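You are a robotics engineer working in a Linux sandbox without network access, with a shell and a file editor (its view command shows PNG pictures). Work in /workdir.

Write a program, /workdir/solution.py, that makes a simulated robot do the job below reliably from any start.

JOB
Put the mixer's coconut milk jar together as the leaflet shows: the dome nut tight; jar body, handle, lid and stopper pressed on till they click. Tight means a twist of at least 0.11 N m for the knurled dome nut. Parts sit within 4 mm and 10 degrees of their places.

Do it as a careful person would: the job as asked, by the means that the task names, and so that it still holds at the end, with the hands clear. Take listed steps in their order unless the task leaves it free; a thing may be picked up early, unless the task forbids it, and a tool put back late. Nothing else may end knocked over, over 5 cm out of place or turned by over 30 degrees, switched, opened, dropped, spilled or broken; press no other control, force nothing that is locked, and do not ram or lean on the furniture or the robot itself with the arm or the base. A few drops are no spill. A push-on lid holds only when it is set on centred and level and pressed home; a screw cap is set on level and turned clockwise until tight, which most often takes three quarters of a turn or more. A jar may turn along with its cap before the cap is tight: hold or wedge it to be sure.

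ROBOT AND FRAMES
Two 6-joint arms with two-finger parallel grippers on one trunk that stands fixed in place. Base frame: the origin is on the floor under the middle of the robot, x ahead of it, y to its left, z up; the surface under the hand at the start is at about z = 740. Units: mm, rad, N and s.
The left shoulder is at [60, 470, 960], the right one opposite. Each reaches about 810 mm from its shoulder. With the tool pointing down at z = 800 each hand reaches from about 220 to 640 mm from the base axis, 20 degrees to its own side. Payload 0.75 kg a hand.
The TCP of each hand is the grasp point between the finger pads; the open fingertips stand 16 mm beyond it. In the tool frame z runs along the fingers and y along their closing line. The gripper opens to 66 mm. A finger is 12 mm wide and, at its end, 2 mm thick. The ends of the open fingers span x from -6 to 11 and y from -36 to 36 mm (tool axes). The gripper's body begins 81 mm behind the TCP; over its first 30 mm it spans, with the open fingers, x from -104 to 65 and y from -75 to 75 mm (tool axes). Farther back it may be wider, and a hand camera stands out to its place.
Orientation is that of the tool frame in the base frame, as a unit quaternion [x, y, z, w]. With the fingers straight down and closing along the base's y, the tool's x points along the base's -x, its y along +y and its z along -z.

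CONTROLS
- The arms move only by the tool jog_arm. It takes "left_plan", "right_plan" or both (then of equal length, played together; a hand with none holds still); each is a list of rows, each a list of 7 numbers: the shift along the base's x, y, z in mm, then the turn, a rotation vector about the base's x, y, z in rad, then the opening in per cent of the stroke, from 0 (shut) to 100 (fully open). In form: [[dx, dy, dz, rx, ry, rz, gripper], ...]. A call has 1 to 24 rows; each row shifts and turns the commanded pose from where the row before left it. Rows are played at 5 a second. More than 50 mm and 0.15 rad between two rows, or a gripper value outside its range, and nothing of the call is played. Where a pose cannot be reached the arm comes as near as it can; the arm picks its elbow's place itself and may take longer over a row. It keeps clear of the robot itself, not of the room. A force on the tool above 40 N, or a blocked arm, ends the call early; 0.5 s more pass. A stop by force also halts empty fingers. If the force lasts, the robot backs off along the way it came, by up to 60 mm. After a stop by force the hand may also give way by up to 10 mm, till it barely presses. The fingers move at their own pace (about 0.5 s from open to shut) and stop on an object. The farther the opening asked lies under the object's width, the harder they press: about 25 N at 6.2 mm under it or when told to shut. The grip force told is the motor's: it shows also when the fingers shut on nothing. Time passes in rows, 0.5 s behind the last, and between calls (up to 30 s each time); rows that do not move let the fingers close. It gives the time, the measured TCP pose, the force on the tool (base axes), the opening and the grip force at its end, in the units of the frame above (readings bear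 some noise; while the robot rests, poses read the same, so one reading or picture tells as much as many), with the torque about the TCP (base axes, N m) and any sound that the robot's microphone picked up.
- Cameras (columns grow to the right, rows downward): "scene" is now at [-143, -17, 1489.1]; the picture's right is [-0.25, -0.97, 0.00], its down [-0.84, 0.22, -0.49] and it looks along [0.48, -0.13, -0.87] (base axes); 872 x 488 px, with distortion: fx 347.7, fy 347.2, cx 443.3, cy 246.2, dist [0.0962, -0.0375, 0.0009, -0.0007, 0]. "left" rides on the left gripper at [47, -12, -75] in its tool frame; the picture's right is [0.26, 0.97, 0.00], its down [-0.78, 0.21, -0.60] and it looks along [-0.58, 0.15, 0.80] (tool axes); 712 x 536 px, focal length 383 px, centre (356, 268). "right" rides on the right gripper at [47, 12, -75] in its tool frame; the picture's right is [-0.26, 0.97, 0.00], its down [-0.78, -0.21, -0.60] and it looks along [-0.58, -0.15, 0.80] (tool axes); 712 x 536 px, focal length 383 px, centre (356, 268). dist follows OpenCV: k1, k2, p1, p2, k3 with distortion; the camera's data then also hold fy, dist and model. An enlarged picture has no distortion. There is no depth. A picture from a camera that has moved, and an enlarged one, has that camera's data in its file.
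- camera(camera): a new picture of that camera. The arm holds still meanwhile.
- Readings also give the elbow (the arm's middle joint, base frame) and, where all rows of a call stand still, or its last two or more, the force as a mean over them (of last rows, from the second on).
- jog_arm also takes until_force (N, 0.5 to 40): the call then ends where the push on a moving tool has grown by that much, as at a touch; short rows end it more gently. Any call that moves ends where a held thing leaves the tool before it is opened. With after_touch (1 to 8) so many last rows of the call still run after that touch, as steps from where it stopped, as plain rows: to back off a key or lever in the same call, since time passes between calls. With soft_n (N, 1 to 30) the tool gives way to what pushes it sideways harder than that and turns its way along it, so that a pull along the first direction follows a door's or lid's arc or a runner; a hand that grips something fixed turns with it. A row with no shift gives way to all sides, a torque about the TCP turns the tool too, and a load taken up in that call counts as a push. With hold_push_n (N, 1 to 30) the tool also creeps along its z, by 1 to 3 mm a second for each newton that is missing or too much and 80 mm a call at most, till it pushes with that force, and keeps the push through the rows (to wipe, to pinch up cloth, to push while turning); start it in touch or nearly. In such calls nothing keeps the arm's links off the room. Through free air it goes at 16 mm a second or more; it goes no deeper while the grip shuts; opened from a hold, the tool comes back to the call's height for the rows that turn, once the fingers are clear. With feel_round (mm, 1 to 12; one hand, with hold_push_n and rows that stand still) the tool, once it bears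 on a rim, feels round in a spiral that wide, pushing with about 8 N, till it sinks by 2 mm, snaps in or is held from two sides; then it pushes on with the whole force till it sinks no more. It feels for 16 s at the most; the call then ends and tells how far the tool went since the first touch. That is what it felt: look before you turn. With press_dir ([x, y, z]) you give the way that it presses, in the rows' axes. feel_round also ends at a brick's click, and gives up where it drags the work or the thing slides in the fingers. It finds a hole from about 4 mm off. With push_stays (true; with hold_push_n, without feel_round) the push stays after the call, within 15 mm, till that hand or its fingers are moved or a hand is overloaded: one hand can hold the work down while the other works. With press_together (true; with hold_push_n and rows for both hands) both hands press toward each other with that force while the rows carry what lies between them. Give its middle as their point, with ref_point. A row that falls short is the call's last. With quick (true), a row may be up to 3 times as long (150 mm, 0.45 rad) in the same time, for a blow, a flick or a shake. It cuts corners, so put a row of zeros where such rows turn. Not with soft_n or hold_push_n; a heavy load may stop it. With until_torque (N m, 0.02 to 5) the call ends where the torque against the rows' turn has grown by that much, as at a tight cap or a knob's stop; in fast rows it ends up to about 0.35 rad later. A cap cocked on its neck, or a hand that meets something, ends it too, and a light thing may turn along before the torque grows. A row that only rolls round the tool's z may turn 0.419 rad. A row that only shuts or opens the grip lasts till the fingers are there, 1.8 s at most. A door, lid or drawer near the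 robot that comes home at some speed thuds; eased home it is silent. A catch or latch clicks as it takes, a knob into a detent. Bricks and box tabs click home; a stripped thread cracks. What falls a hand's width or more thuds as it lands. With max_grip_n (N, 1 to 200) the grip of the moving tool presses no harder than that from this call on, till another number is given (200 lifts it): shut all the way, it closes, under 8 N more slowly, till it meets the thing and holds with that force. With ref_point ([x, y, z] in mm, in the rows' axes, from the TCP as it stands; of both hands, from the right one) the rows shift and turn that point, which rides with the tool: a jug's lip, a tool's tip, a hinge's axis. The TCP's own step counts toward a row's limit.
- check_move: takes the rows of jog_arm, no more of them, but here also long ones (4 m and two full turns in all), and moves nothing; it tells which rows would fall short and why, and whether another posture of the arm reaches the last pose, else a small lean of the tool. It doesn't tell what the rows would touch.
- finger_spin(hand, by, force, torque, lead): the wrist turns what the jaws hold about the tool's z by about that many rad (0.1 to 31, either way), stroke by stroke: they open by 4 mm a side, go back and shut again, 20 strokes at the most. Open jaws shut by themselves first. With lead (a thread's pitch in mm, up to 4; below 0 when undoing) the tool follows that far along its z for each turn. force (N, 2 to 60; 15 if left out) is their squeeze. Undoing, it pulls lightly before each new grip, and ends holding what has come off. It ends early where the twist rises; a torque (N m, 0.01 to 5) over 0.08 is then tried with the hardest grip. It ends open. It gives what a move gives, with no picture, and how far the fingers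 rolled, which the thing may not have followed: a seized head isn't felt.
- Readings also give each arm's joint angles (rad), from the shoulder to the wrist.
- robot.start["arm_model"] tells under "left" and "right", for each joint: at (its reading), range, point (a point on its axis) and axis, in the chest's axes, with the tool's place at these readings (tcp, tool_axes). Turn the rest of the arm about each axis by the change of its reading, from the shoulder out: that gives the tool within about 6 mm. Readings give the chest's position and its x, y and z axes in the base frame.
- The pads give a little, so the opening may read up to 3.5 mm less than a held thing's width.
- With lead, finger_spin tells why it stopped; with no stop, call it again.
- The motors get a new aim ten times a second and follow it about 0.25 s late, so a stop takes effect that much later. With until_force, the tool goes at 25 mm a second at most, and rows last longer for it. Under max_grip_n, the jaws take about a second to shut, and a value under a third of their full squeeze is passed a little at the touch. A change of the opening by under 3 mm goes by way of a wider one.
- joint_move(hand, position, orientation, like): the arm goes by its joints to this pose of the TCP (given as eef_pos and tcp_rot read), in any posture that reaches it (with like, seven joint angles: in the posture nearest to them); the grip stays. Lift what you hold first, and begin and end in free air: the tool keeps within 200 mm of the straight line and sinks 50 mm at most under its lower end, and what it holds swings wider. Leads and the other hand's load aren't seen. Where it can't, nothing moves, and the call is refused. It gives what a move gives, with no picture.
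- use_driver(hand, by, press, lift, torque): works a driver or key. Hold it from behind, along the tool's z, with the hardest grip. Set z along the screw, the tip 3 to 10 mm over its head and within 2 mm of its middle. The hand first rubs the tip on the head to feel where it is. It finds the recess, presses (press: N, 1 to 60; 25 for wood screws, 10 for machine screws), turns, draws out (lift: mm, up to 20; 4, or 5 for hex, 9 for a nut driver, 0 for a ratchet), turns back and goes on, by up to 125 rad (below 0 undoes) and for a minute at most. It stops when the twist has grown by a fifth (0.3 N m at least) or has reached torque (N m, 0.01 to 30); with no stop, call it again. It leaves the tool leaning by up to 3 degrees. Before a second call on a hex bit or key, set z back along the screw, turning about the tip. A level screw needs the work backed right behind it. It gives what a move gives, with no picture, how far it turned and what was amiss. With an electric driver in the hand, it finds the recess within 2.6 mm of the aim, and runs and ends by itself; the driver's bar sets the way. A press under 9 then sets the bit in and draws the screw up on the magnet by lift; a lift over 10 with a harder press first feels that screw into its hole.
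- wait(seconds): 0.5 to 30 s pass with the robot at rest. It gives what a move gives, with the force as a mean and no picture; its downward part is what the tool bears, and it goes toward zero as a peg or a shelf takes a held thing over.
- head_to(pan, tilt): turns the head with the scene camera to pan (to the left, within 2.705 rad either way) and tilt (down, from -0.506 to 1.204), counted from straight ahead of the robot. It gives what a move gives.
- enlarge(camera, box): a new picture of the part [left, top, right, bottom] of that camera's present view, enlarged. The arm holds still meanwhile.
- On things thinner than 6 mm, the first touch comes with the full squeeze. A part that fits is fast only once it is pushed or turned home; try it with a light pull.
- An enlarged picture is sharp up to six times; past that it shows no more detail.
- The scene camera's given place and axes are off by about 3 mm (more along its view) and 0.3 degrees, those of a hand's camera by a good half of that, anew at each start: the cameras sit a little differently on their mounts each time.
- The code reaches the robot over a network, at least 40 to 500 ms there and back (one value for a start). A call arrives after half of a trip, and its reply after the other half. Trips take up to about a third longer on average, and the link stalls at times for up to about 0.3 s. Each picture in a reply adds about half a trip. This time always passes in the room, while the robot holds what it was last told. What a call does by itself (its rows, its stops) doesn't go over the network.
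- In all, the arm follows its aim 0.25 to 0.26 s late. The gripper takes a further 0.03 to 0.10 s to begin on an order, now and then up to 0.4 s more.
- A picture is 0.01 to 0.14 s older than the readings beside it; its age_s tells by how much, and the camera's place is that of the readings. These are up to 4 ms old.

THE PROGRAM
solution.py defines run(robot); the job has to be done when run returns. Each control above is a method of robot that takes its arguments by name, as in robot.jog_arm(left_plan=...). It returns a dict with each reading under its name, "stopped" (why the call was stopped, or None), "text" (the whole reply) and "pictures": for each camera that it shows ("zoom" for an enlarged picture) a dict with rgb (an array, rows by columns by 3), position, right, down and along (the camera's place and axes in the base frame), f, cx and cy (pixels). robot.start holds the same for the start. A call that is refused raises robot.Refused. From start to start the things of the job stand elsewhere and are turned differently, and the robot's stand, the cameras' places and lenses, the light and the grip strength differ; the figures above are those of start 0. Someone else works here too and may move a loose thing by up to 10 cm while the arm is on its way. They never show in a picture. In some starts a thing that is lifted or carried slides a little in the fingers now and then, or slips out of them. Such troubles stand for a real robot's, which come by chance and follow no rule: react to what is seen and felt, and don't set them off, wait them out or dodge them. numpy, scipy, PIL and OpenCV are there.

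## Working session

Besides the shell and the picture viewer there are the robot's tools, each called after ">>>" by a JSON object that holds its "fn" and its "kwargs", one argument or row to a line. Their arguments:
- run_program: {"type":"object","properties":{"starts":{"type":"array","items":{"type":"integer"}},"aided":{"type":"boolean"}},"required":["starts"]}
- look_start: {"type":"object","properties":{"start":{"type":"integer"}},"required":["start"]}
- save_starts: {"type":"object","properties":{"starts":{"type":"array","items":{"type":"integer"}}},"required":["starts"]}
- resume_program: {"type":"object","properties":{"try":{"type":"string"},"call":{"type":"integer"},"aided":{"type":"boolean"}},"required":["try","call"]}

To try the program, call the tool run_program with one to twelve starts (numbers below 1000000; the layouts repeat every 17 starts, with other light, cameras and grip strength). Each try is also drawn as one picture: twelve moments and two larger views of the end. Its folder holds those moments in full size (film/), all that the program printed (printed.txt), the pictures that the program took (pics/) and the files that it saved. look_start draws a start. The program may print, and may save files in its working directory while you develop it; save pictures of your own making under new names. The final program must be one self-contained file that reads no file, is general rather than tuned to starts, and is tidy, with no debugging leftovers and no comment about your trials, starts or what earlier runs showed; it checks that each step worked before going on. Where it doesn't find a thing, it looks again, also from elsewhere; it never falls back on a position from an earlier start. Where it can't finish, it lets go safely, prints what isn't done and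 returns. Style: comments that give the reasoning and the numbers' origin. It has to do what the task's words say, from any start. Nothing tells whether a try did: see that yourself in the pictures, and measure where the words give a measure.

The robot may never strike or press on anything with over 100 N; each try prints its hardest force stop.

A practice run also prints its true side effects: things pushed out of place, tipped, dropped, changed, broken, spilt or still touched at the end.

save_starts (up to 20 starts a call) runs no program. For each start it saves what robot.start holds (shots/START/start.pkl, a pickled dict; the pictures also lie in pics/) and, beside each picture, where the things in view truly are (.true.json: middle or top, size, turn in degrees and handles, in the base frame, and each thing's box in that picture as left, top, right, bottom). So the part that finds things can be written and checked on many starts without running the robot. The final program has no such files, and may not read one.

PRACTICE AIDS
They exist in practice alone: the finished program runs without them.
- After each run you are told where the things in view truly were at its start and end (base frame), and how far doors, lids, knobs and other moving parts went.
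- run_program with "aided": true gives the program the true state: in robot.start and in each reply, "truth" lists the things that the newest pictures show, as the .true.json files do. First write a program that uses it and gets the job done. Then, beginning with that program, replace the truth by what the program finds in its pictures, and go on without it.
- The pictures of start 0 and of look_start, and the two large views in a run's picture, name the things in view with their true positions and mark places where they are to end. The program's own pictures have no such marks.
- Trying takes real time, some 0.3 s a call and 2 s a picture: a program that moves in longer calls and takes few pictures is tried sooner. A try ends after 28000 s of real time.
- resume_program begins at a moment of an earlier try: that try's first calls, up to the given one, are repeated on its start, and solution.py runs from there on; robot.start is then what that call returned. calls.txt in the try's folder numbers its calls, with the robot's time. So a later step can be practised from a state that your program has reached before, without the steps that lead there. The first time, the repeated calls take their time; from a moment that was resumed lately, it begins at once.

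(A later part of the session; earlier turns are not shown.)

```bash
cd /workdir/dev; cat s45_scene.py s42_parts.py
```

```text
# ---------------------------------------------------------------------------
# The scene: what lies where. A thing is searched for in two stages: its
# surface is laid over the picture's colours at many poses, and the best few of
# those are fitted to the edges, which decide.
# ---------------------------------------------------------------------------
class Colours:
    """For each material and pixel of a picture: how much the pixel speaks for (+1) or against (-1) it."""

    def __init__(self, picture, wide=None):
        """wide is the whole view of the same camera, where picture is a close-up."""
        self.picture, self.shrink = picture, max(1, round(picture.f / 700))
        features = cv2.resize(picture.features, None, fx=1 / self.shrink, fy=1 / self.shrink, interpolation=cv2.INTER_AREA)
        # The table's green sets the white balance; nothing else is short of both red and blue.
        samples = cv2.GaussianBlur((wide or picture).features, (0, 0), 1.5)[::3, ::3].reshape(-1, 3)
        samples = samples[(samples[:, 1] < -0.07) & (samples[:, 2] < 0.02) & (samples[:, 1] + samples[:, 2] < -0.22)]
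        features = cv2.GaussianBlur(features, (0, 0), 0.8) - (np.median(samples, axis=0) if len(samples) > 100 else [1.9, -0.2, -0.13])
        self.like = np.array([np.exp(-0.5 * np.sum(((features - c) / s) ** 2, axis=2)) for c, s in zip(COLOURS, COLOUR_SPREADS)])
        green = cv2.morphologyEx((self.like[GREEN] > 0.3).astype(np.uint8), cv2.MORPH_OPEN, np.ones((7, 7)))
        self.table = np.full_like(green, wide is not None)
        if green.any():
            cv2.fillConvexPoly(self.table, cv2.convexHull(cv2.findNonZero(green)), 1)
        self.board, self.explained = np.zeros_like(green), np.zeros_like(green)

    def pixels(self, points):
        """Row and column of each point, and whether it falls in the picture."""
        pixels = np.round((self.picture.pixel_of(points) + 0.5) / self.shrink - 0.5).astype(np.int32)
        kept = np.clip(pixels, 0, np.array(self.table.shape[::-1]) - 1)
        return kept[..., 1], kept[..., 0], np.all(kept == pixels, axis=-1)

    def explain(self, thing):
        """A thing has been found: its pixels are no evidence for another."""
        for solid in thing.solids:
            points = apply(thing.world(), solid.surface(4 if solid.radius < 100 else 8)[0])
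            points = points[apply(inv(self.picture.camera.pose), points)[:, 2] > 30]
            pixels = (self.picture.pixel_of(points) / self.shrink).astype(np.int32)
            if thing.name in ("gasket", "foot"):
                # Something may lie inside these.
                cv2.polylines(self.explained, list(pixels[:, None].repeat(2, axis=1)), False, 1, 3)
            elif len(pixels):
                cv2.fillConvexPoly(self.board if solid.material == WOOD else self.explained, cv2.convexHull(pixels), 1)

    def weigh(self):
        ground = np.where(self.board > 0, self.like[WOOD], self.like[GREEN])
        gains = (self.like - ground - 0.03) / (self.like + ground + 0.03)
        # Steel may mirror the ground, and other things lie on the boards.
        gains[STEEL] = np.maximum(gains[STEEL], np.where(ground < 0.05, 0.3, -0.15) - self.like[[BLUE, RED]].sum(axis=0))
        gains[WOOD] = np.maximum(gains[WOOD], 0.3 - 3 * ground).clip(-1)
        self.gains = np.where((self.explained > 0) | (self.table == 0), -0.05, gains).astype(np.float32)
        self.clutter = (self.like[[GREEN, WOOD]].max(axis=0) < 0.05) & (self.explained == 0)


# Large and plain things come first: what they explain cannot mislead the search for the others.
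SEARCH_ORDER = ("leaflet", "large board", "small board", "foot", "lid", "gasket", "sleeve", "body", "handle", *PEGS, "stopper", "nut")
# The front and the top of the robot's own deck, as check_move tells them.
DECK_X, DECK_Z = 168.0, 862.0


class Scene:
    def __init__(self):
        self.parts = {name: Part(name) for name in SHAPES}
        self.boards = [self.parts["large board"], self.parts["small board"]]
        # The x of the table's near edge.
        self.edge = None

    def __getitem__(self, name):
        return self.parts[name]

    def known(self):
        return [part for part in self.parts.values() if all(carrier.pose is not None for carrier in part.carriers())]

    def group(self, part):
        """A part and those that have been put on it."""
        return [part] + [other for other in self.parts.values() if other.rides_with is part]

    def ground(self, points, margin=0.0):
        """The height of the table, of the deck or of a board (grown by margin) under each point."""
        level = np.where(points[..., 0] < DECK_X, DECK_Z, TABLE_Z)
        for board in self.boards:
            if board.pose is not None:
                local = np.abs(apply(inv(board.pose), points)[..., :2])
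                level[np.all(local < board.points[:, :2].max(axis=0) + margin, axis=-1)] = TABLE_Z + BOARD_TOP
        return level

    def rest(self, part, eye):
        """One view tells a thing's distance poorly: slide it along the line of sight till it touches the ground."""
        sight = unit(part.centre() - eye)
        slides = np.arange(-40, 40, 0.25)
        cloud = part.cloud()
        low = cloud[cloud[:, 2] < cloud[:, 2].min() + BOARD_TOP + 1]
        slid = low[::len(low) // 300 + 1] + slides[:, None, None] * sight
        gap = (slid[..., 2] - self.ground(slid, -2)).min(axis=1)
        part.pose = shifted(part.pose, sight * slides[np.argmax(gap < 0.1) if gap.min() < 0.1 else -1])

    def proposals(self, part, colours, up):
        """The poses, best first, at which a thing resting this way up covers pixels of its own colours."""
        picture, eye, gains = colours.picture, colours.picture.camera.pose[:3, 3], colours.gains
        group = self.group(part)
        frames = [np.eye(4)] + [rider.pose for rider in group[1:]]
        points = np.vstack([apply(T, p.points) for T, p in zip(frames, group)])
        normals = np.vstack([p.normals @ T[:3, :3].T for T, p in zip(frames, group)])
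        materials = np.concatenate([p.materials for p in group])
        areas = np.linalg.norm(normals, axis=1)
        picks = np.random.default_rng(0).choice(len(points), 360, p=areas / areas.sum())
        stride = float(np.clip(part.radius / 9, 3, 16))
        spots = np.stack(np.meshgrid(np.arange(180, 800, stride), np.arange(-800, 560, stride), TABLE_Z), axis=-1).reshape(-1, 3)
        spots[:, 2] = TABLE_Z if part.name in FURNITURE else self.ground(spots)
        # Only spots near some pixels of the thing's main colour are worth trying.
        signs = cv2.morphologyEx((gains[np.bincount(materials, areas).argmax()] > 0.4).astype(np.uint8), cv2.MORPH_OPEN, np.ones((3, 3)))
        off_sign = np.minimum(cv2.distanceTransform(1 - signs, cv2.DIST_L2, 3), 1e4) * colours.shrink / picture.f
        R = turn_between(up, EZ)
        spots[:, 2] += R[2] @ part.middle - (points @ R[2]).min()
        rows, columns, inside = colours.pixels(spots)
        spots = spots[(inside | (part.name == "leaflet")) & (
            off_sign[rows, columns] * np.linalg.norm(spots - eye, axis=1) < part.radius * (0.9 if part.name == "gasket" else 0.4))]
        period, found = max(p.period for p in group) if abs(up[2]) == 1 else 2 * np.pi, []
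        # A thing must also end where it should: there is ground all round it, or in front of the leaflet.
        sideways, circle = unit(np.cross(spots - eye, EZ)), turns(EZ, np.arange(24) * 15 * DEG)[:, :, 0]
        halo = 1.2 * part.radius * (circle[:, :1] * sideways[:, None] + circle[:, 1:2] * unit(np.cross(spots - eye, sideways))[:, None])
        apron = np.array([(x, y, 0) for x in np.linspace(-200, 200, 12) for y in (-12, -30)]) - part.middle
        for yaw in np.arange(0, max(period, 1e-3) * (len(spots) > 0), (6 if part.name in FURNITURE else 15) * DEG):
            R = rot(EZ * yaw) @ turn_between(up, EZ)
            facing = unit(eye - spots) @ (unit(normals[picks]) @ R.T).T
            seen = np.flatnonzero(facing.max(axis=0) > 0.1)
            weights = np.maximum(facing[:, seen[:160]], 0) * len(seen) / len(seen[:160]) / len(picks)
            rows, columns, inside = colours.pixels(spots[:, None] + (points[picks[seen[:160]]] - part.middle) @ R.T)
            merits = np.sum(weights * inside * gains[materials[picks[seen[:160]]], rows, columns], axis=1)
            if part not in self.boards:
                rows, columns, _ = colours.pixels(spots[:, None] + (apron @ R.T if part.name == "leaflet" else halo))
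                merits *= (1 - 0.9 * colours.clutter[rows, columns].mean(axis=1)) ** 2
            for _ in range(4):
                best = merits.argmax()
                found.append((merits[best], pose(spots[best] - R @ part.middle, R)))
                merits[np.linalg.norm(spots - spots[best], axis=1) < 0.5 * part.radius] = -1
        chosen = []
        for merit, T in sorted(found, key=lambda pair: -pair[0]):
            if merit > 0 and len(chosen) < 6 and not any(self._alike(part, T, other) for _, other in chosen):
                chosen.append((merit, T))
        return chosen

    @staticmethod
    def _alike(part, A, B):
        turn = norm(step_between(A, B)[3:]) if part.period else angle_between(A[:3, 2], B[:3, 2])
        return norm(apply(A, part.middle) - apply(B, part.middle)) < 0.5 * part.radius and turn < 35 * DEG

    def refine(self, part, picture, others, within, resting=True):
        """Fit a thing that is within so many mm of its pose; tells the share of its edges that agree."""
        eye, group = picture.camera.pose[:3, 3], self.group(part)
        scale, reach = picture.f / norm(part.centre() - eye), min(within / 1.5, 14)
        level = part.name in FURNITURE or not resting
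        shift, _ = best_shift(picture, group, others, within * scale)
        part.pose = shifted(part.pose, picture.point_at(picture.pixel_of(part.centre()) + shift, part.centre()[2]) - part.centre())
        for widths in ((0.7 * reach, 0.5 * reach), (0.4 * reach, 0.25 * reach, 2 / scale)):
            sight = unit(part.centre() - eye)
            prior = spread((reach, reach, 0.01 if level else reach), (0.01, 0.01, 10) if level else (7, 7, 20))
            if not level:
                prior[:3, :3] -= (reach ** 2 - 2.0 ** 2) * np.outer(sight, sight)
            shares, _ = fit([picture], group, others, {part: (part.pose, prior)}, np.maximum(np.array(widths) * scale, 2.5))
            if not level:
                self.rest(part, eye)
        return overall(shares)

    def find_turn(self, part, pictures, hands):
        """Lugs and socket are small beside the round rest: try all turns, judged by their edges alone."""
        start, results = part.pose, []
        marked = [member for member in self.group(part) if member.period]
        marks, rounds = ([Thing(member.name, [solid for solid in member.solids if isinstance(solid, kind)], np.eye(4), member)
                          for member in marked] for kind in (Hull, Lathe))
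        hiding = rounds + list(hands) + [other for other in self.known() if other not in marked]
        period = max(member.period for member in marked)
        for yaw in np.arange(-period / 2, period / 2, 3 * DEG):
            part.pose = start @ pose(R=rot(EZ * yaw))
            shares = agreement([Edges(picture, marks, hiding, 4.0) for picture in pictures], marks)
            results.append((sum((share - 0.4) * count for share, count in shares.values()), yaw))
        part.pose = start @ pose(R=rot(EZ * max(results)[1]))

    def search(self, part, colours, second=None, hands=()):
        """Find a thing anywhere in a picture; a second one from elsewhere helps to judge. Its pose is None if it is not there."""
        colours.weigh()
        picture, believed, part.pose = colours.picture, part.pose, None
        others, (upright, *lying) = self.known() + list(hands), [self.proposals(part, colours, up) for up in part.ups]
        candidates = upright + [candidate for found in lying for candidate in found[:3]]
        # The colours hardly tell which way round a board lies, or a nut on its side.
        if part in self.boards:
            candidates += [(merit, T @ pose(R=rot(EZ * np.pi))) for merit, T in upright[:2]]
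        if part.name == "nut" and second is not None:
            candidates += [(merit, pose(apply(T, part.middle) - R @ part.middle, R))
                           for merit, T in lying[0][:1] for R in turns(EZ, np.arange(1, 12) * 30 * DEG) @ T[:3, :3]]
        top, results = max([merit for merit, _ in candidates], default=1), []
        for merit, part.pose in candidates + [(top, believed)] * (believed is not None):
            if merit < 0.4 * top:
                continue
            if part.pose is not believed or second is None:
                # The body's wall mirrors the ground, which leads its colour proposals astray.
                share = self.refine(part, picture, others, max(part.radius * (0.5 if part.name == "body" else 0.25), 6))
            if second is not None:
                shares, _ = fit([picture, second], self.group(part), others, {part: (part.pose, spread(5, 7))}, (20, 14, 9, 6, 4, 3))
                share = overall(shares)
            if not any(norm(part.centre() - place) < 10 for place in part.refuted):
                # From afar, some parts look much the same upside down; upright is likelier.
                hunch = 0.3 * merit / top + 0.15 * (part.pose[2, 2] > 0.8)
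                results.append((share + hunch * (1 if second is None else 0.1), share, part.pose))
        _, share, T = max(results, key=lambda result: result[0], default=(0, 0, None))
        part.pose = T if share > part.least_share else None
        if part.pose is not None:
            self.settle(part, picture.camera.pose[:3, 3])
            if part.name in ("foot", "body"):
                self.find_turn(part, [picture] + [second] * (second is not None), hands)
        return results

    def settle(self, part, eye):
        """A thing that lies nearly flat on level ground lies quite flat: that fixes its height and tilt."""
        part.spread, sight = spread(3, 7), unit(part.centre() - eye)
        part.spread[:3, :3] += 7.0 ** 2 * np.outer(sight, sight)
        up = max(part.ups, key=lambda direction: part.pose[2, :3] @ direction)
        cloud = part.cloud()
        low = cloud[cloud[:, 2] < cloud[:, 2].min() + 9]
        ground = np.r_[self.ground(low, 6), self.ground(low, -6)]
        if part.name in FURNITURE:
            part.spread = spread((3, 3, 0.1), (0.05, 0.05, 2))
        elif np.abs(up).max() == 1 and part.pose[2, :3] @ up > np.cos(6 * DEG) and np.ptp(ground) == 0 and low[:, 2].min() < ground[0] + 12:
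            R = turn_between(part.pose[:3, :3] @ up, EZ) @ part.pose[:3, :3]
            part.pose = pose(part.centre() - R @ part.middle, R)
            part.pose[2, 3] += ground[0] - part.cloud()[:, 2].min()
            part.spread = spread((3, 3, 0.2), (0.2, 0.2, 6))

    def is_pegged(self, part):
        board = self["small board"]
        return (part.name in PEGS and part.pose is not None and board.pose is not None
                and norm(apply(board.pose, [*PEGS[part.name], PEG_SHOULDER]) - part.pose[:3, 3]) < 8 and part.pose[2, 2] > 0.95)

    def on_peg(self, part, picture):
        """Is one of the small parts on its peg? Its pose is set accordingly."""
        board = self["small board"]
        if board.pose is not None:
            part.pose = board.pose @ pose([*PEGS[part.name], PEG_SHOULDER])
            part.spread = spread((2, 2, 0.2), (0.5, 0.5, 6))
            # The peg itself must not pass for the part, so the colour has to fit, too.
            if self.refine(part, picture, self.known(), 3.0, resting=False) > part.least_share:
                return True
        part.pose = None
        return False

    def survey(self, picture):
        """Check all loose things against a picture of the table, and search for those that are not where they were."""
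        colours, line = Colours(picture), np.array([(x, 0, TABLE_Z) for x in range(230, 400, 2)])
        # The table's front face is green, too, and makes it seem 12 mm nearer.
        self.edge = line[colours.table[colours.pixels(line)[:2]].argmax(), 0] + 12
        loose = [self[name] for name in SEARCH_ORDER if self[name].rides_with is None]
        for part in loose:
            if part.pose is not None:
                if self.refine(part, picture, self.known(), 10.0, resting=False) > part.least_share + 0.1:
                    for member in self.group(part):
                        colours.explain(member)
                else:
                    part.pose = None
        for part in (part for part in loose if part.pose is None):
            if part.name not in PEGS or not self.on_peg(part, picture):
                self.search(part, colours)
            for member in self.group(part) if part.pose is not None else []:
                colours.explain(member)


# ---------------------------------------------------------------------------
# The parts, each in its own frame: z up as it sits in the jar, origin in the
# middle of its underside. All sizes were measured in the cameras' pictures.
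# ---------------------------------------------------------------------------
def beater(arms):
    """A hub with a square hole, and wire loops that point at the hole's sides."""
    hub = ring(STEEL, 3.8, 9.25, 0, 8)
    hub.crease[[0, 3]] = False
    loop = [(8.2, -3.1)] + [(24.1 + 4.2 * np.cos(a), 4.2 * np.sin(a)) for a in np.linspace(-90, 90, 5) * DEG] + [(8.2, 3.1)]
    wires = []
    for k in range(arms):
        corners = np.c_[loop, np.full(len(loop), 4.0)] @ rot(EZ * 2 * np.pi * k / arms).T
        wires += [wire(STEEL, a, b, 1.5) for a, b in zip(corners, corners[1:])]
    return [hub] + wires


def peg(at, radius):
    return Lathe(BROWN, [(0, 12), (8.3, 12), (8.3, 19), (radius, 19), (radius, 27), (0, 27)], at)


PEGS = {"bush": (-75, -100), "spacer": (-75, -35), "four-armed beater": (55, -100), "two-armed beater": (55, -20)}
BOARD_TOP, PEG_SHOULDER = 12.0, 19.0
SHAPES = {
    "foot": [Lathe(BLUE, [(0, 0), (51.8, 0), (54.7, 30), (54.7, 46), (48.7, 46), (47.2, 44.5), (47.2, 30), (0, 30)]),
             ring(STEEL, 0, 37, 30, 30.8), ring(STEEL, 0, 10.6, 30.8, 33.5),
             box(STEEL, (-3.4, 3.4), (-3.4, 3.4), (33.5, 66.3)),
             Lathe(STEEL, [(0, 66.3), (2.9, 66.3), (2.9, 77), (1.9, 78), (0, 78)])]
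    + [box(BLUE, (48, 66), (-7.7, 7.7), (12.6, 29.3), 2, k * np.pi / 2) for k in range(4)],
    "bush": [Lathe(BLACK, [(6.3, 0), (12, 0), (12.5, 0.5), (12.5, 8.5), (12, 9), (6.3, 9), (5.8, 8.5), (5.8, 0.5)])],
    "four-armed beater": beater(4),
    "spacer": [ring(BRASS, 5.4, 9.35, 0, 8)],
    "two-armed beater": beater(2),
    "nut": [Lathe(STEEL, [(0, 12), (3.9, 12), (3.9, 0), (11.8, 0), (11.8, 1.5), (12.4, 1.5), (12.4, 13.7), (12.1, 13.7),
                          (11, 18), (6, 19.4), (0, 20)])],
    "gasket": [ring(RED, 39.2, 46.2, 0, 8)],
    "sleeve": [ring(WHITE, 34, 37.2, 88.4, 98), ring(STEEL, 35.5, 36.5, 8, 88.4), ring(STEEL, 34, 37.2, 0, 8)],
    "body": [Lathe(STEEL, [(43.4, 0), (45.8, 0), (59.3, 103.8), (58.3, 105), (57, 105)]),
             box(BLUE, (56, 65), (-10.7, 10.7), (66.1, 85.7), 0.5), box(BLUE, (75.8, 79.3), (-10.7, 10.7), (66.1, 85.7), 0.5),
             box(BLUE, (60, 79.3), (-10.7, -7.3), (66.1, 85.7), 0.5), box(BLUE, (60, 79.3), (7.3, 10.7), (66.1, 85.7), 0.5)],
    "handle": [box(BLUE, (35.7, 51.2), (-10.6, 10.6), (7, 86), 4.4), box(WHITE, (34, 52), (-10.7, 10.7), (0, 7.7), 2),
               box(BLUE, (0, 45), (-9.8, 9.8), (72.4, 86), 3.6), box(BLUE, (1, 11), (-7.1, 7.1), (54.5, 73.6), 0.5)],
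    "lid": [Lathe(WHITE, [(13.3, 0), (55, 0), (55, 8.7), (61, 8.7), (61, 11.8), (18.8, 12.8), (13.3, 12.8)]),
            ring(BLUE, 13.3, 18.8, 12.8, 30)],
    "stopper": [Lathe(WHITE, [(0, 0), (11, 0), (13, 2.5), (13, 10.4), (19, 10.4), (19, 14), (17, 16.2), (9.8, 16.2),
                              (9.8, 30.5), (8.3, 32), (0, 32)])],
    "small board": [box(WOOD, (-120, 120), (-150, 150), (0, BOARD_TOP), 2.7)]
    + [peg(at, 2.8 if "beater" in name else 4) for name, at in PEGS.items()],
    "large board": [box(WOOD, (-135, 135), (-150, 150), (0, BOARD_TOP), 2.7),
                    box(BROWN, (44.6, 70.6), (-97.9, -72.9), (BOARD_TOP, 96), 0.5)],
    "leaflet": [Hull(WHITE, [(x, y + d, z) for x in (-210, 210) for y, z in ((0, 0), (122, 265)) for d in (0, 1)])],
}
FURNITURE = ("large board", "small board", "leaflet")
# The turn about z after which a part looks the same; the others are round.
PERIODS = {"foot": np.pi / 2, "four-armed beater": np.pi / 2, "two-armed beater": np.pi,
           "body": 2 * np.pi, "handle": 2 * np.pi, **dict.fromkeys(FURNITURE, 2 * np.pi)}
REVERSIBLE = ("bush", "four-armed beater", "spacer", "two-armed beater", "gasket")
# Besides upright, a part can rest on these faces of its hull: the direction in it that then points up.
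RESTS = {"bush": [EX], "spacer": [EX], "nut": [EX, -EZ], "sleeve": [EX, -EZ], "body": [(0, 1, -0.13), -EZ],
         "lid": [-EZ, (0.4, 0, -0.92)], "stopper": [(0.86, 0, -0.51), (0.79, 0, 0.61), -EZ],
         "handle": [EY, -EY, (0.86, 0, 0.51), -EX, -EZ]}
# Those of its rests on which a part is steady enough to be set down for a new grip.
SET_DOWN = {"nut": [EZ, EX], "stopper": [EZ, (0.79, 0, 0.61), (0.86, 0, -0.51)], "handle": [EY, -EY, (0.86, 0, 0.51)],
            "bush": [EZ], "sleeve": [EZ, EX]}


def finger(side):
    """One finger in the tool frame, shut: a wedge-shaped blade and the boss it hangs from."""
    blade = [(x, y, 16.7) for x in (8.6, -1.7) for y in (0, 0.5)]
    blade += [(-28.6, 7.3, -60), (22, 4.7, -45), (-20, 28, -60), (20.5, 28.7, -45)]
    boss = [(19.3 + 11.7 * np.cos(a), y, -55 + 11.7 * np.sin(a)) for a in np.arange(0, 121, 30) * DEG for y in (7, 25)]
    boss += [(x, y, -75) for x in (31, -5) for y in (9, 25)]
    return [Hull(FINGER, np.array(corners) * [1, side, 1]) for corners in (blade, boss)]


FINGERS = {side: finger(side) for side in (1, -1)}
# The rail, motor, bracket, camera and wrist in the tool frame, measured in the head camera's pictures.
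HAND_BOXES = (((-20, 22), (-75, 75), (-104, -81)), ((-44, 20), (-22, 22), (-137, -104)), ((-118, -44), (-27, 27), (-146, -104)),
              ((22, 65), (-26, 26), (-98, -72)), ((-36, 36), (-36, 36), (-228, -137)))


class Part(Thing):
    """A thing on the table, with a cloud of surface points and the covariance of its pose."""

    def __init__(self, name):
        super().__init__(name, SHAPES[name])
        surfaces = [solid.surface(8 if solid.radius > 100 else 3) for solid in self.solids]
        self.points, self.normals = (np.vstack(column) for column in zip(*surfaces))
        self.materials = np.concatenate([np.full(len(p), s.material) for s, (p, _) in zip(self.solids, surfaces)])
        self.middle = (self.points.min(axis=0) + self.points.max(axis=0)) / 2
        self.radius = float(np.linalg.norm(self.points - self.middle, axis=1).max())
        self.period = PERIODS.get(name, 0)
        self.ups = [EZ] + [unit(up) for up in RESTS.get(name, [])]
        # refuted are places where it seemed to be from afar, but was not.
        self.spread, self.refuted = None, []
        # With fewer of its edges agreeing than this it is not there. The nut's knurl mirrors the ground.
        self.least_share = 0.2 if name == "nut" else 0.35

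    def centre(self):
        return apply(self.world(), self.middle)

    def cloud(self):
        return apply(self.world(), self.points)
```

```bash
cd /workdir/dev; cat harness.py x2.py efull.py eshort.py lgv.py mk.sh; cat rp.py; cat s10_geom.py s30_kin.py
```

```text
# ======================= development harness =======================
import pickle, time, os, traceback, sys, json, glob
np.set_printoptions(precision=2,suppress=True,linewidth=200)
exec(open('/workdir/dev/dbg.py').read())
class Log:
    def __init__(s,robot,base=0):
        s.r=robot; s.start=robot.start; s.Refused=robot.Refused; s.log=[('start',{},s.strip(robot.start))]; s.base=base; s.last=robot.start; s.clock=0
    def strip(s,d):
        d=dict(d); d['pictures']={c:{k:v for k,v in p.items() if k!='rgb'} for c,p in d.get('pictures',{}).items()}; return d
    def __getattr__(s,n):
        def f(**k):
            r=getattr(s.r,n)(**k); s.log.append((n,k,s.strip(r))); s.last=r; s.clock=r.get('clock',s.clock)
            return r
        return f
    def count(s): return s.base+len(s.log)-1
    def save(s): pickle.dump(s.log,open('log.pkl','wb'))
def ori(yaw=0,lean=0,side=0):
    return rot(EZ*yaw*DEG)@rot(-EY*lean*DEG)@rot(EX*side*DEG)@np.diag([-1.,1,-1])
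class _P(pickle.Pickler):
    def persistent_id(s,o):
        if isinstance(o,Log): return 'robot'
        if isinstance(o,Picture): return 'none'
        if isinstance(o,type) and globals().get(o.__name__) is o: return 'class:'+o.__name__
        if isinstance(o,Step): return 'step:%d'%STEPS.index(o)
        if isinstance(o,(Lathe,Hull)): return _solid_ids.get(id(o))
class _U(pickle.Unpickler):
    def persistent_load(s,i):
        if i=='robot': return RB
        if i=='none': return None
        if i.startswith('step:'): return STEPS[int(i[5:])]
        if i.startswith('class:'): return globals()[i[6:]]
        _,n,k=i.split(':'); return (SHAPES[n] if n in SHAPES else FINGERS[int(n)])[int(k)]
_solid_ids={id(o):'solid:%s:%d'%(n,k) for D in (SHAPES,FINGERS) for n,l in D.items() for k,o in enumerate(l)}
def checkpoint(name,state):
    _P(open("cp_%s.pkl"%name,"wb")).dump((RB.count(),state)); lg('[cp %s call %d]'%(name,RB.count()))
def restore(run_,name):
    n,state=_U(open('/workdir/runs/%s/cp_%s.pkl'%(run_,name),'rb')).load(); RB.base=n
    for a in state[0].arms: a.take_readings(RB.start)
    if not hasattr(state[0],'catches'): state[0].catches=[1]*getattr(state[0],'snaps',0)
    return state
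job_run=run
def run(robot):
    global RB
    RB=Log(robot)
    try: main(RB)
    except Exception as e: lg(traceback.format_exc()); print('EXC',repr(e)[:200])
    finally: RB.save()
# ---- logging hooks
NSHOT=[0]; LOGF=open('log.txt','w')
def lg(*a): print(*a,file=LOGF,flush=True)
def tr(*names):
    t=RB.last.get('truth'); t=t['things'] if isinstance(t,dict) else t
    return ' TRUE '+' | '.join('%s %s y%s t%s'%(x['name'][-6:],[int(v) for v in x['centre']],x['yaw'],x['tilt']) for x in t if any(n in x['name'] for n in names) and 'board' not in x['name'] and 'leaflet' not in x['name']) if t else ''
def shot(pics,H,things=None):
    NSHOT[0]+=1; allt=H.scene.known()+H.hands(); show=H.scene.known()+[f for a in H.arms for f in a.fingers]
    ims=[draw(p,show,allt,spacing=7) for p in pics]; cv2.imwrite('look%03d.jpg'%NSHOT[0],np.hstack([cv2.resize(i,None,fx=480/len(i),fy=480/len(i))[:479] for i in ims]),[1,80])
def hook(cls,name):
    def deco(f):
        orig=getattr(cls,name); setattr(cls,name,lambda *a,**k:f(orig,*a,**k))
    return deco
D=lambda s:'%.1fmm %.1fd'%(norm(s[:3]),norm(s[3:])/DEG)
def where(p): return 'NONE' if p.pose is None else '%s y%.0f t%.0f'%(p.centre().round(),yaw_of(p.world())/DEG,angle_between(p.world()[:3,2],EZ)/DEG)
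CUR=[None]
@hook(Handler,'look')
def _(o,H,arm,close=None,seek=None,**k):
    before=arm.tool; rel={p:p.pose for p in H.scene.known()}
    sh=o(H,arm,close,seek,**k); shot(H.pictures,H); st=CUR[0]
    W=[p for p in sh if p in (close,seek) or (st and p.name in (st.name,st.on)) or (not st and p.name=='foot')]
    off=H.offset(st).round(1) if st and H.scene[st.name].pose is not None and norm(H.offset(st)[:2])<30 else None
    lg('  L%d #%d'%(NSHOT[0],RB.count()),arm.name[0],D(step_between(before,arm.tool)),'|',' | '.join('%s %.2f/%d %s'%(p.name[:6],*sh[p],D(step_between(rel[p],p.pose))) for p in W),'' if off is None else 'off %s rot %s'%(off,(step_between(H.seat(st),H.scene[st.name].world())[3:]/DEG).round(1)),tr(st.name,st.on) if off is not None else '')
    return sh
@hook(Handler,'survey')
def _(o,H):
    m=H.link.mosaic; P=[]
    def mm(*a): P.append(m(*a)); return P[-1]
    H.link.mosaic=mm; o(H); del H.link.mosaic; NSHOT[0]+=1; cv2.imwrite('look%03d.jpg'%NSHOT[0],draw(P[0],H.scene.known(),H.scene.known()))
    lg('SURVEY L%d #%d'%(NSHOT[0],RB.count()),'; '.join('%s %s'%(n[:6],where(p)) for n,p in H.scene.parts.items() if p.rides_with is None))
@hook(Scene,'search')
def _(o,sc,part,colours,second=None,hands=()):
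    b=where(part); t=time.time(); r=o(sc,part,colours,second,hands)
    if hands:
        shot([colours.picture]+[second]*(second is not None),HH[0])
        lg(' INSPECT L%d #%d %.0fs'%(NSHOT[0],RB.count(),time.time()-t),part.name,b,'->',where(part),['%.2f t%.0f'%(s,angle_between(T[:3,2],EZ)/DEG) for _,s,T in sorted(r,key=lambda r:-r[0])[:4]],tr(part.name))
    return r
@hook(Planner,'plan')
def _(o,P,*a,**k):
    t=time.time(); m,c=o(P,*a,**k); L=lambda T,i: round(angle_between((T@P.grips.poses[i])[:3,2],-EZ)/DEG)
    lg(' PLAN %s %.1fs cost %.1f'%(P.part.name,time.time()-t,c),' '.join('(%s %d %d>%d %s%s)'%(x.arm.name[0],x.index,L(x.start,x.index),L(x.goal,x.index),x.goal[:2,3].round(),' AIR' if x.in_air else '' if x.final else x.goal[2,:3].round(1)) for x in m)); return m,c
@hook(Handler,'take')
def _(o,H,m):
    o(H,m); lg(' TOOK w%.1f'%m.arm.width,'q',m.arm.q,'inhand',(step_between(inv(m.grip),inv(m.arm.tool)@m.part.world())*[1,1,1,57.3,57.3,57.3]).round(1),where(m.part),tr(m.part.name))
@hook(Link,'call')
def _(o,L,control,**k):
    r=o(L,control,**k)
    for l in r['text'].split('\n'):
        if 'heard' in l: lg('  #%d'%RB.count(),l[:100],[a.force for a in L.arms if a.hold])
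    if r['stopped']: lg('  #%d STOP'%RB.count(),r['stopped'])
    return r
@hook(Arm,'press')
def _(o,a,w,s,f): o(a,w,s,f); lg('  press',f,a.force,a.tool[:3,3].round(1),'w %.1f'%a.width,tr(CUR[0].name,CUR[0].on))
@hook(Arm,'roll')
def _(o,a,*to,**k): t=o(a,*to,**k); lg('  roll',k,'twist %.3f'%t,'z %.1f w %.1f'%(a.tool[2,3],a.width),a.force); return t
@hook(Job,'misfit')
def _(o,H,a,s): m=o(H,a,s); lg(' MISFIT %.1f'%m); return m
@hook(Job,'insert')
def _(o,H,arm,step): lg(' INSERT q',arm.q); checkpoint('in_'+step.name[:4],(H.link,H)); o(H,arm,step)
@hook(Job,'fit_part')
def _(o,H,step):
    CUR[0]=step; lg('=====',step.name,'#%d'%RB.count(),'t%.0f'%RB.clock)
    if step.name not in SEEN_CP: SEEN_CP.add(step.name); checkpoint(step.name[:4],(H.link,H))
    try: o(H,step)
    except Setback as e: lg('SETBACK #%d'%RB.count(),e,'@',[f.name for f in traceback.extract_tb(e.__traceback__) if f.name not in('_','<lambda>')]); raise
    lg(' DONE',tr(step.name,step.on)); print(step.name[:4],end=' ')
SEEN_CP=set(); HH=[None]
def steps_from(H,name,only=None):
    HH[0]=H; k=[s.name[:4] for s in STEPS].index(name[:4])
    for step in STEPS[k:][:only]: H.attempt(H.fit_part,step)
    H.withdraw()
@hook(Job,'work')
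def _(o,H):
    HH[0]=H
    try: o(H)
    finally:
        import resource; lg('END t%.0f calls %d cpu %.0f mem %d catches %s'%(RB.clock,RB.count(),time.process_time(),resource.getrusage(0).ru_maxrss/1024,H.link.catches))
@hook(Job,'site_foot')
def _(o,H):
    try: o(H)
    except Setback as e: lg('SETBACK #%d'%RB.count(),e,'@',[f.name for f in traceback.extract_tb(e.__traceback__) if f.name not in('_','<lambda>')]); raise
NSET=[0]; MAXSET=[5]
@hook(Handler,'recover')
def _(o,H):
    NSET[0]+=1
    if NSET[0]>MAXSET[0]: raise RuntimeError('dev abort')
    lg('RECOVER #%d'%RB.count()); o(H)
def main(rb): job_run(rb)
def main(rb):
    H=HH[0]=Job(rb); H.attempt(H.survey); H.attempt(H.site_foot)
    for step in STEPS[7:]:
        H.heard_before=len(H.link.catches); H.attempt(H.fit_part,step); H.done.append(step)
    H.withdraw(); lg('END',H.link.catches,RB.count(),RB.clock); print(H.link.catches)
import pickle,sys,glob
def load(r): return pickle.load(open(glob.glob('/workdir/runs/%s*/log.pkl'%r)[0],'rb'))
def things(r):
    t=r.get('truth'); return (t['things'] if isinstance(t,dict) else t) or []
if __name__=='__main__':
    L=load(sys.argv[1]); a,b=int(sys.argv[2]),int(sys.argv[3]); names=sys.argv[5:]; s=sys.argv[4]
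    for i in range(a,min(b+1,len(L))):
        n,k,r=L[i]
        print(i,n[:7],{a:b for a,b in k.items() if 'plan' not in a and a not in('camera','box')},r.get(s+'_eef_pos',''),r.get(s+'_contact_force',''),r.get(s+'_grip_width',''),r.get('heard') or '',' | '.join('%s %s y%s t%s'%(x['name'][-5:],x['centre'],x['yaw'],x['tilt']) for x in things(r) if any(m in x['name'] for m in names) and 'board' not in x['name']))
#!/bin/bash
cd /workdir/dev; cat s[0-9][0-9]_*.py harness.py "$@" > ../solution.py; python3 -m py_compile ../solution.py
# offline replay: exec this, then H=resume('042_start19','nut'); H.fit_part(...) etc. Output goes to /tmp/rp
import glob,os,sys,shutil
RP=os.environ.get('RP','/tmp/rp'); shutil.rmtree(RP,ignore_errors=True); os.makedirs(RP); os.chdir(RP)
exec(''.join(open(f).read() for f in sorted(glob.glob('/workdir/dev/s[0-9][0-9]_*.py'))+['/workdir/dev/harness.py','/workdir/dev/x2.py']))
class Ended(Exception): pass
class Replay:
    class Refused(Exception): pass
    def __init__(s,run):
        d='/workdir/runs/%s/'%run; s.L=pickle.load(open(d+'log.pkl','rb')); P=[p for p in sorted(glob.glob(d+'pics/*.png'),key=lambda p:int(os.path.basename(p).split('_')[0])) if '/000_' not in p]
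        I=[i for i,(n,k,r) in enumerate(s.L) if i and r['pictures']]; s.pic=dict(zip(I[::-1],P[::-1])); s.i=0; s.d=d
        s.start=s.L[0][2]
        for c,p in s.start['pictures'].items():
            if os.path.exists(d+'pics/000_%s.png'%c): p['rgb']=cv2.imread(d+'pics/000_%s.png'%c)[:,:,::-1].copy()
    def __getattr__(s,n):
        def f(**k):
            # moves may differ in number; pictures must come in order
            j=s.i+1
            if n in('camera','enlarge'):
                while j<len(s.L) and s.L[j][0] not in('camera','enlarge'):
                    j+=1
                    for a in HH[0].arms: a.take_readings(s.L[j-1][2])
                if j>=len(s.L) or s.L[j][0]!=n or s.L[j][1]['camera']!=k['camera']: raise Ended('%d: %s %s'%(j,n,k))
            elif j>=len(s.L): raise Ended('end')
            elif s.L[j][0]!=n: return dict(s.L[s.i][2],heard=None)
            s.i=j; r=dict(s.L[j][2])
            if j in s.pic: r['pictures']={c:dict(p,rgb=cv2.imread(s.pic[j])[:,:,::-1].copy()) for c,p in r['pictures'].items()}
            return r
        return f
def resume(run,name,base=0):
    global RB
    R=Replay(run); RB=Log(R); RB.count=lambda: R.i+base
    n,state=_U(open(R.d+'cp_%s.pkl'%name,'rb')).load(); R.i=n-base; RB.last=R.L[R.i][2]; H=HH[0]=state[1]
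    for p in H.scene.parts.values():
        fresh=Part(p.name)
        for k,v in vars(fresh).items():
            if k not in('pose','rides_with','spread'): setattr(p,k,v)
    for o,f in ((H.scene,Scene()),):
        for k,v in vars(f).items(): vars(o).setdefault(k,v)
    return H
def checkpoint(*a): pass
def show(): LOGF.flush(); print(''.join(l[:230].rstrip()+'\n' for l in open(RP+'/log.txt')))
import cv2
import numpy as np
from scipy.linalg import block_diag
from scipy.spatial import ConvexHull, cKDTree
from scipy.spatial.transform import Rotation


class Setback(Exception):
    """A step did not go as planned."""


# ---------------------------------------------------------------------------
# Poses are 4 x 4 matrices; lengths are in mm, angles in rad.
# ---------------------------------------------------------------------------
DEG = np.pi / 180
EX, EY, EZ = np.eye(3)
TABLE_Z = 740.0


def unit(v):
    v = np.asarray(v, float)
    return v / np.maximum(np.linalg.norm(v, axis=-1, keepdims=True), 1e-12)


def norm(v):
    return float(np.linalg.norm(v))


def rot(rotvec):
    return cv2.Rodrigues(np.asarray(rotvec, float).reshape(3, 1))[0]


def turns(axis, angles):
    """Rotation matrices about one unit axis, by any number of angles."""
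    K, angles = np.cross(np.eye(3), axis), np.asarray(angles)[..., None, None]
    return np.eye(3) + np.sin(angles) * K + (1 - np.cos(angles)) * K @ K


def rotvec(R):
    return Rotation.from_matrix(R[:3, :3]).as_rotvec()


def pose(p=(0, 0, 0), R=None):
    T = np.eye(4)
    T[:3, 3] = p
    if R is not None:
        T[:3, :3] = R
    return T


def inv(T):
    return pose(-T[:3, :3].T @ T[:3, 3], T[:3, :3].T)


def apply(T, points):
    return np.asarray(points, float) @ T[:3, :3].T + T[:3, 3]


def moved(T, step):
    """T shifted by step[:3] and turned about its own origin by step[3:] (outer axes)."""
    return pose(T[:3, 3] + step[:3], rot(step[3:]) @ T[:3, :3])


def shifted(T, shift):
    return pose(T[:3, 3] + shift, T[:3, :3])


def backed(tool, distance):
    return shifted(tool, -distance * tool[:3, 2])


def step_between(A, B):
    """The step for which moved(A, step) is B."""
    return np.r_[B[:3, 3] - A[:3, 3], rotvec(B[:3, :3] @ A[:3, :3].T)]


def turn_between(a, b):
    """The shortest rotation that takes direction a to direction b."""
    a, b = unit(a), unit(b)
    axis = np.cross(a, b)
    if norm(axis) < 1e-9:
        axis = np.cross(a, EX if abs(a[0]) < 0.9 else EY)
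    return rot(unit(axis) * angle_between(a, b))


def angle_between(a, b):
    return float(np.arccos(np.clip(unit(a) @ unit(b), -1, 1)))


def yaw_of(T):
    return float(np.arctan2(T[1, 0], T[0, 0]))


def wrap(angle, period=2 * np.pi):
    return (angle + period / 2) % period - period / 2


def heading(angle):
    return np.array([np.cos(angle), np.sin(angle), 0.0])


def spread(mm, degrees):
    """A pose covariance from standard deviations; either may be one number or three."""
    return np.diag(np.r_[np.ones(3) * mm, np.ones(3) * degrees * DEG] ** 2)


def lever(offset):
    """Turns a step of one point of a body into the step of the point at offset from it."""
    A = np.eye(6)
    A[:3, 3:] = np.cross(np.eye(3), offset).T
    return A


# ---------------------------------------------------------------------------
# Arm kinematics. Link lengths are those that reproduce the TCP readings from
# the joint readings; the left arm mirrors the right one in joints 1, 4 and 6.
# ---------------------------------------------------------------------------
SIDE = {"right": 1, "left": -1}
UPPER_ARM, ELBOW_SET, FOREARM, HAND = 300.0, 59.55, 300.0, 199.8
JOINT_LOW = np.array([-3.054, -1.815, 0.035, -3.054, -1.832, -3.054])
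JOINT_HIGH = np.array([3.054, 1.221, 3.106, 3.054, 2.199, 3.054])


def shoulder(side):
    return np.array([60.0, -470.0 * side, 960.0])


def chain(side, q):
    """The tool's pose, and each joint's axis and a point on it."""
    R, p, axes, points = np.eye(3), shoulder(side), [], []
    links = ((0, 0, 0), (ELBOW_SET, 0, UPPER_ARM), (0, 0, FOREARM), (0, 0, 0), (0, 0, 0), (0, 0, HAND))
    for angle, axis, link in zip(q, (side * EZ, EY, EY, side * EZ, EY, side * EZ), links):
        axes.append(R @ axis)
        points.append(p)
        R = R @ rot(axis * angle)
        p = p + R @ link
    return pose(p, R), np.array(axes), np.array(points)


def forward(side, q):
    return chain(side, q)[0]


def jacobian(side, q, point=None):
    """Shift (of the TCP, or of a point that rides with it) and turn for each joint's turn."""
    T, axes, points = chain(side, q)
    return np.vstack([np.cross(axes, (T[:3, 3] if point is None else point) - points).T, axes.T])


def inverse(side, T):
    """Joint angles for one tool pose or many, elbow up and wrist bent down; nan beyond the arm's length."""
    x, y, z = np.moveaxis(T[..., :3, 3] - HAND * T[..., :3, 2] - shoulder(side), -1, 0)
    upper, set_angle = np.hypot(UPPER_ARM, ELBOW_SET), np.arctan2(ELBOW_SET, UPPER_ARM)
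    with np.errstate(invalid="ignore"):
        bend = np.arccos((x * x + y * y + z * z - upper ** 2 - FOREARM ** 2) / (2 * upper * FOREARM))
    lean = np.arctan2(np.hypot(x, y), z) - np.arctan2(FOREARM * np.sin(bend), upper + FOREARM * np.cos(bend))
    waist = np.arctan2(y, x)
    R = turns(EY, -lean - bend) @ turns(EZ, -waist) @ T[..., :3, :3]
    return np.stack([side * waist, lean - set_angle, bend + set_angle, side * np.arctan2(R[..., 1, 2], R[..., 0, 2]),
                     np.arccos(np.clip(R[..., 2, 2], -1, 1)), side * np.arctan2(R[..., 2, 1], -R[..., 2, 0])], axis=-1)


def awkwardness(q):
    """How ill a posture suits fine work; inf if it leaves no room to correct a few degrees in any joint."""
    with np.errstate(invalid="ignore"):
        possible = np.all((q > [-2.4, -1.2, 0.6, -1.9, 0.35, -2.85]) & (q < [2.4, 1.12, 2.7, 1.9, 2.08, 2.85]), axis=-1)
    stretch, straight_wrist = np.maximum(1.0 - q[..., 2], 0) / 0.3, np.maximum(0.8 - q[..., 4], 0) / 0.4
    return np.where(possible, stretch ** 2 + straight_wrist ** 2 + 0.02 * q[..., 5] ** 2, np.inf)


def raised(side, q, rise):
    """The posture with the hand so much higher, and drawn in towards the shoulder where the arm is too short."""
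    T = shifted(forward(side, q), EZ * rise)
    wrist = T[:3, 3] - HAND * T[:3, 2] - shoulder(side)
    reach = np.sqrt(max(590.0 ** 2 - wrist[2] ** 2, 200.0 ** 2))
    high = inverse(side, shifted(T, -unit(wrist * [1, 1, 0]) * max(norm(wrist[:2]) - reach, 0)))
    return q if rise <= 0 else np.clip(high, JOINT_LOW + 0.05, JOINT_HIGH - 0.05)


def facing(side, q, target):
    """The posture with the wrist where it is and the fingers pointing at a target, which the camera then sees."""
    T = forward(side, q)
    wrist = T[:3, 3] - HAND * T[:3, 2]
    R = turn_between(T[:3, 2] - 0.03 * T[:3, 0], target - wrist) @ T[:3, :3]
    aimed = inverse(side, pose(wrist + HAND * R[:, 2], R))
    aimed[5] = q[5] + wrap(aimed[5] - q[5])
    return np.clip(aimed, JOINT_LOW + 0.05, JOINT_HIGH - 0.05)
```

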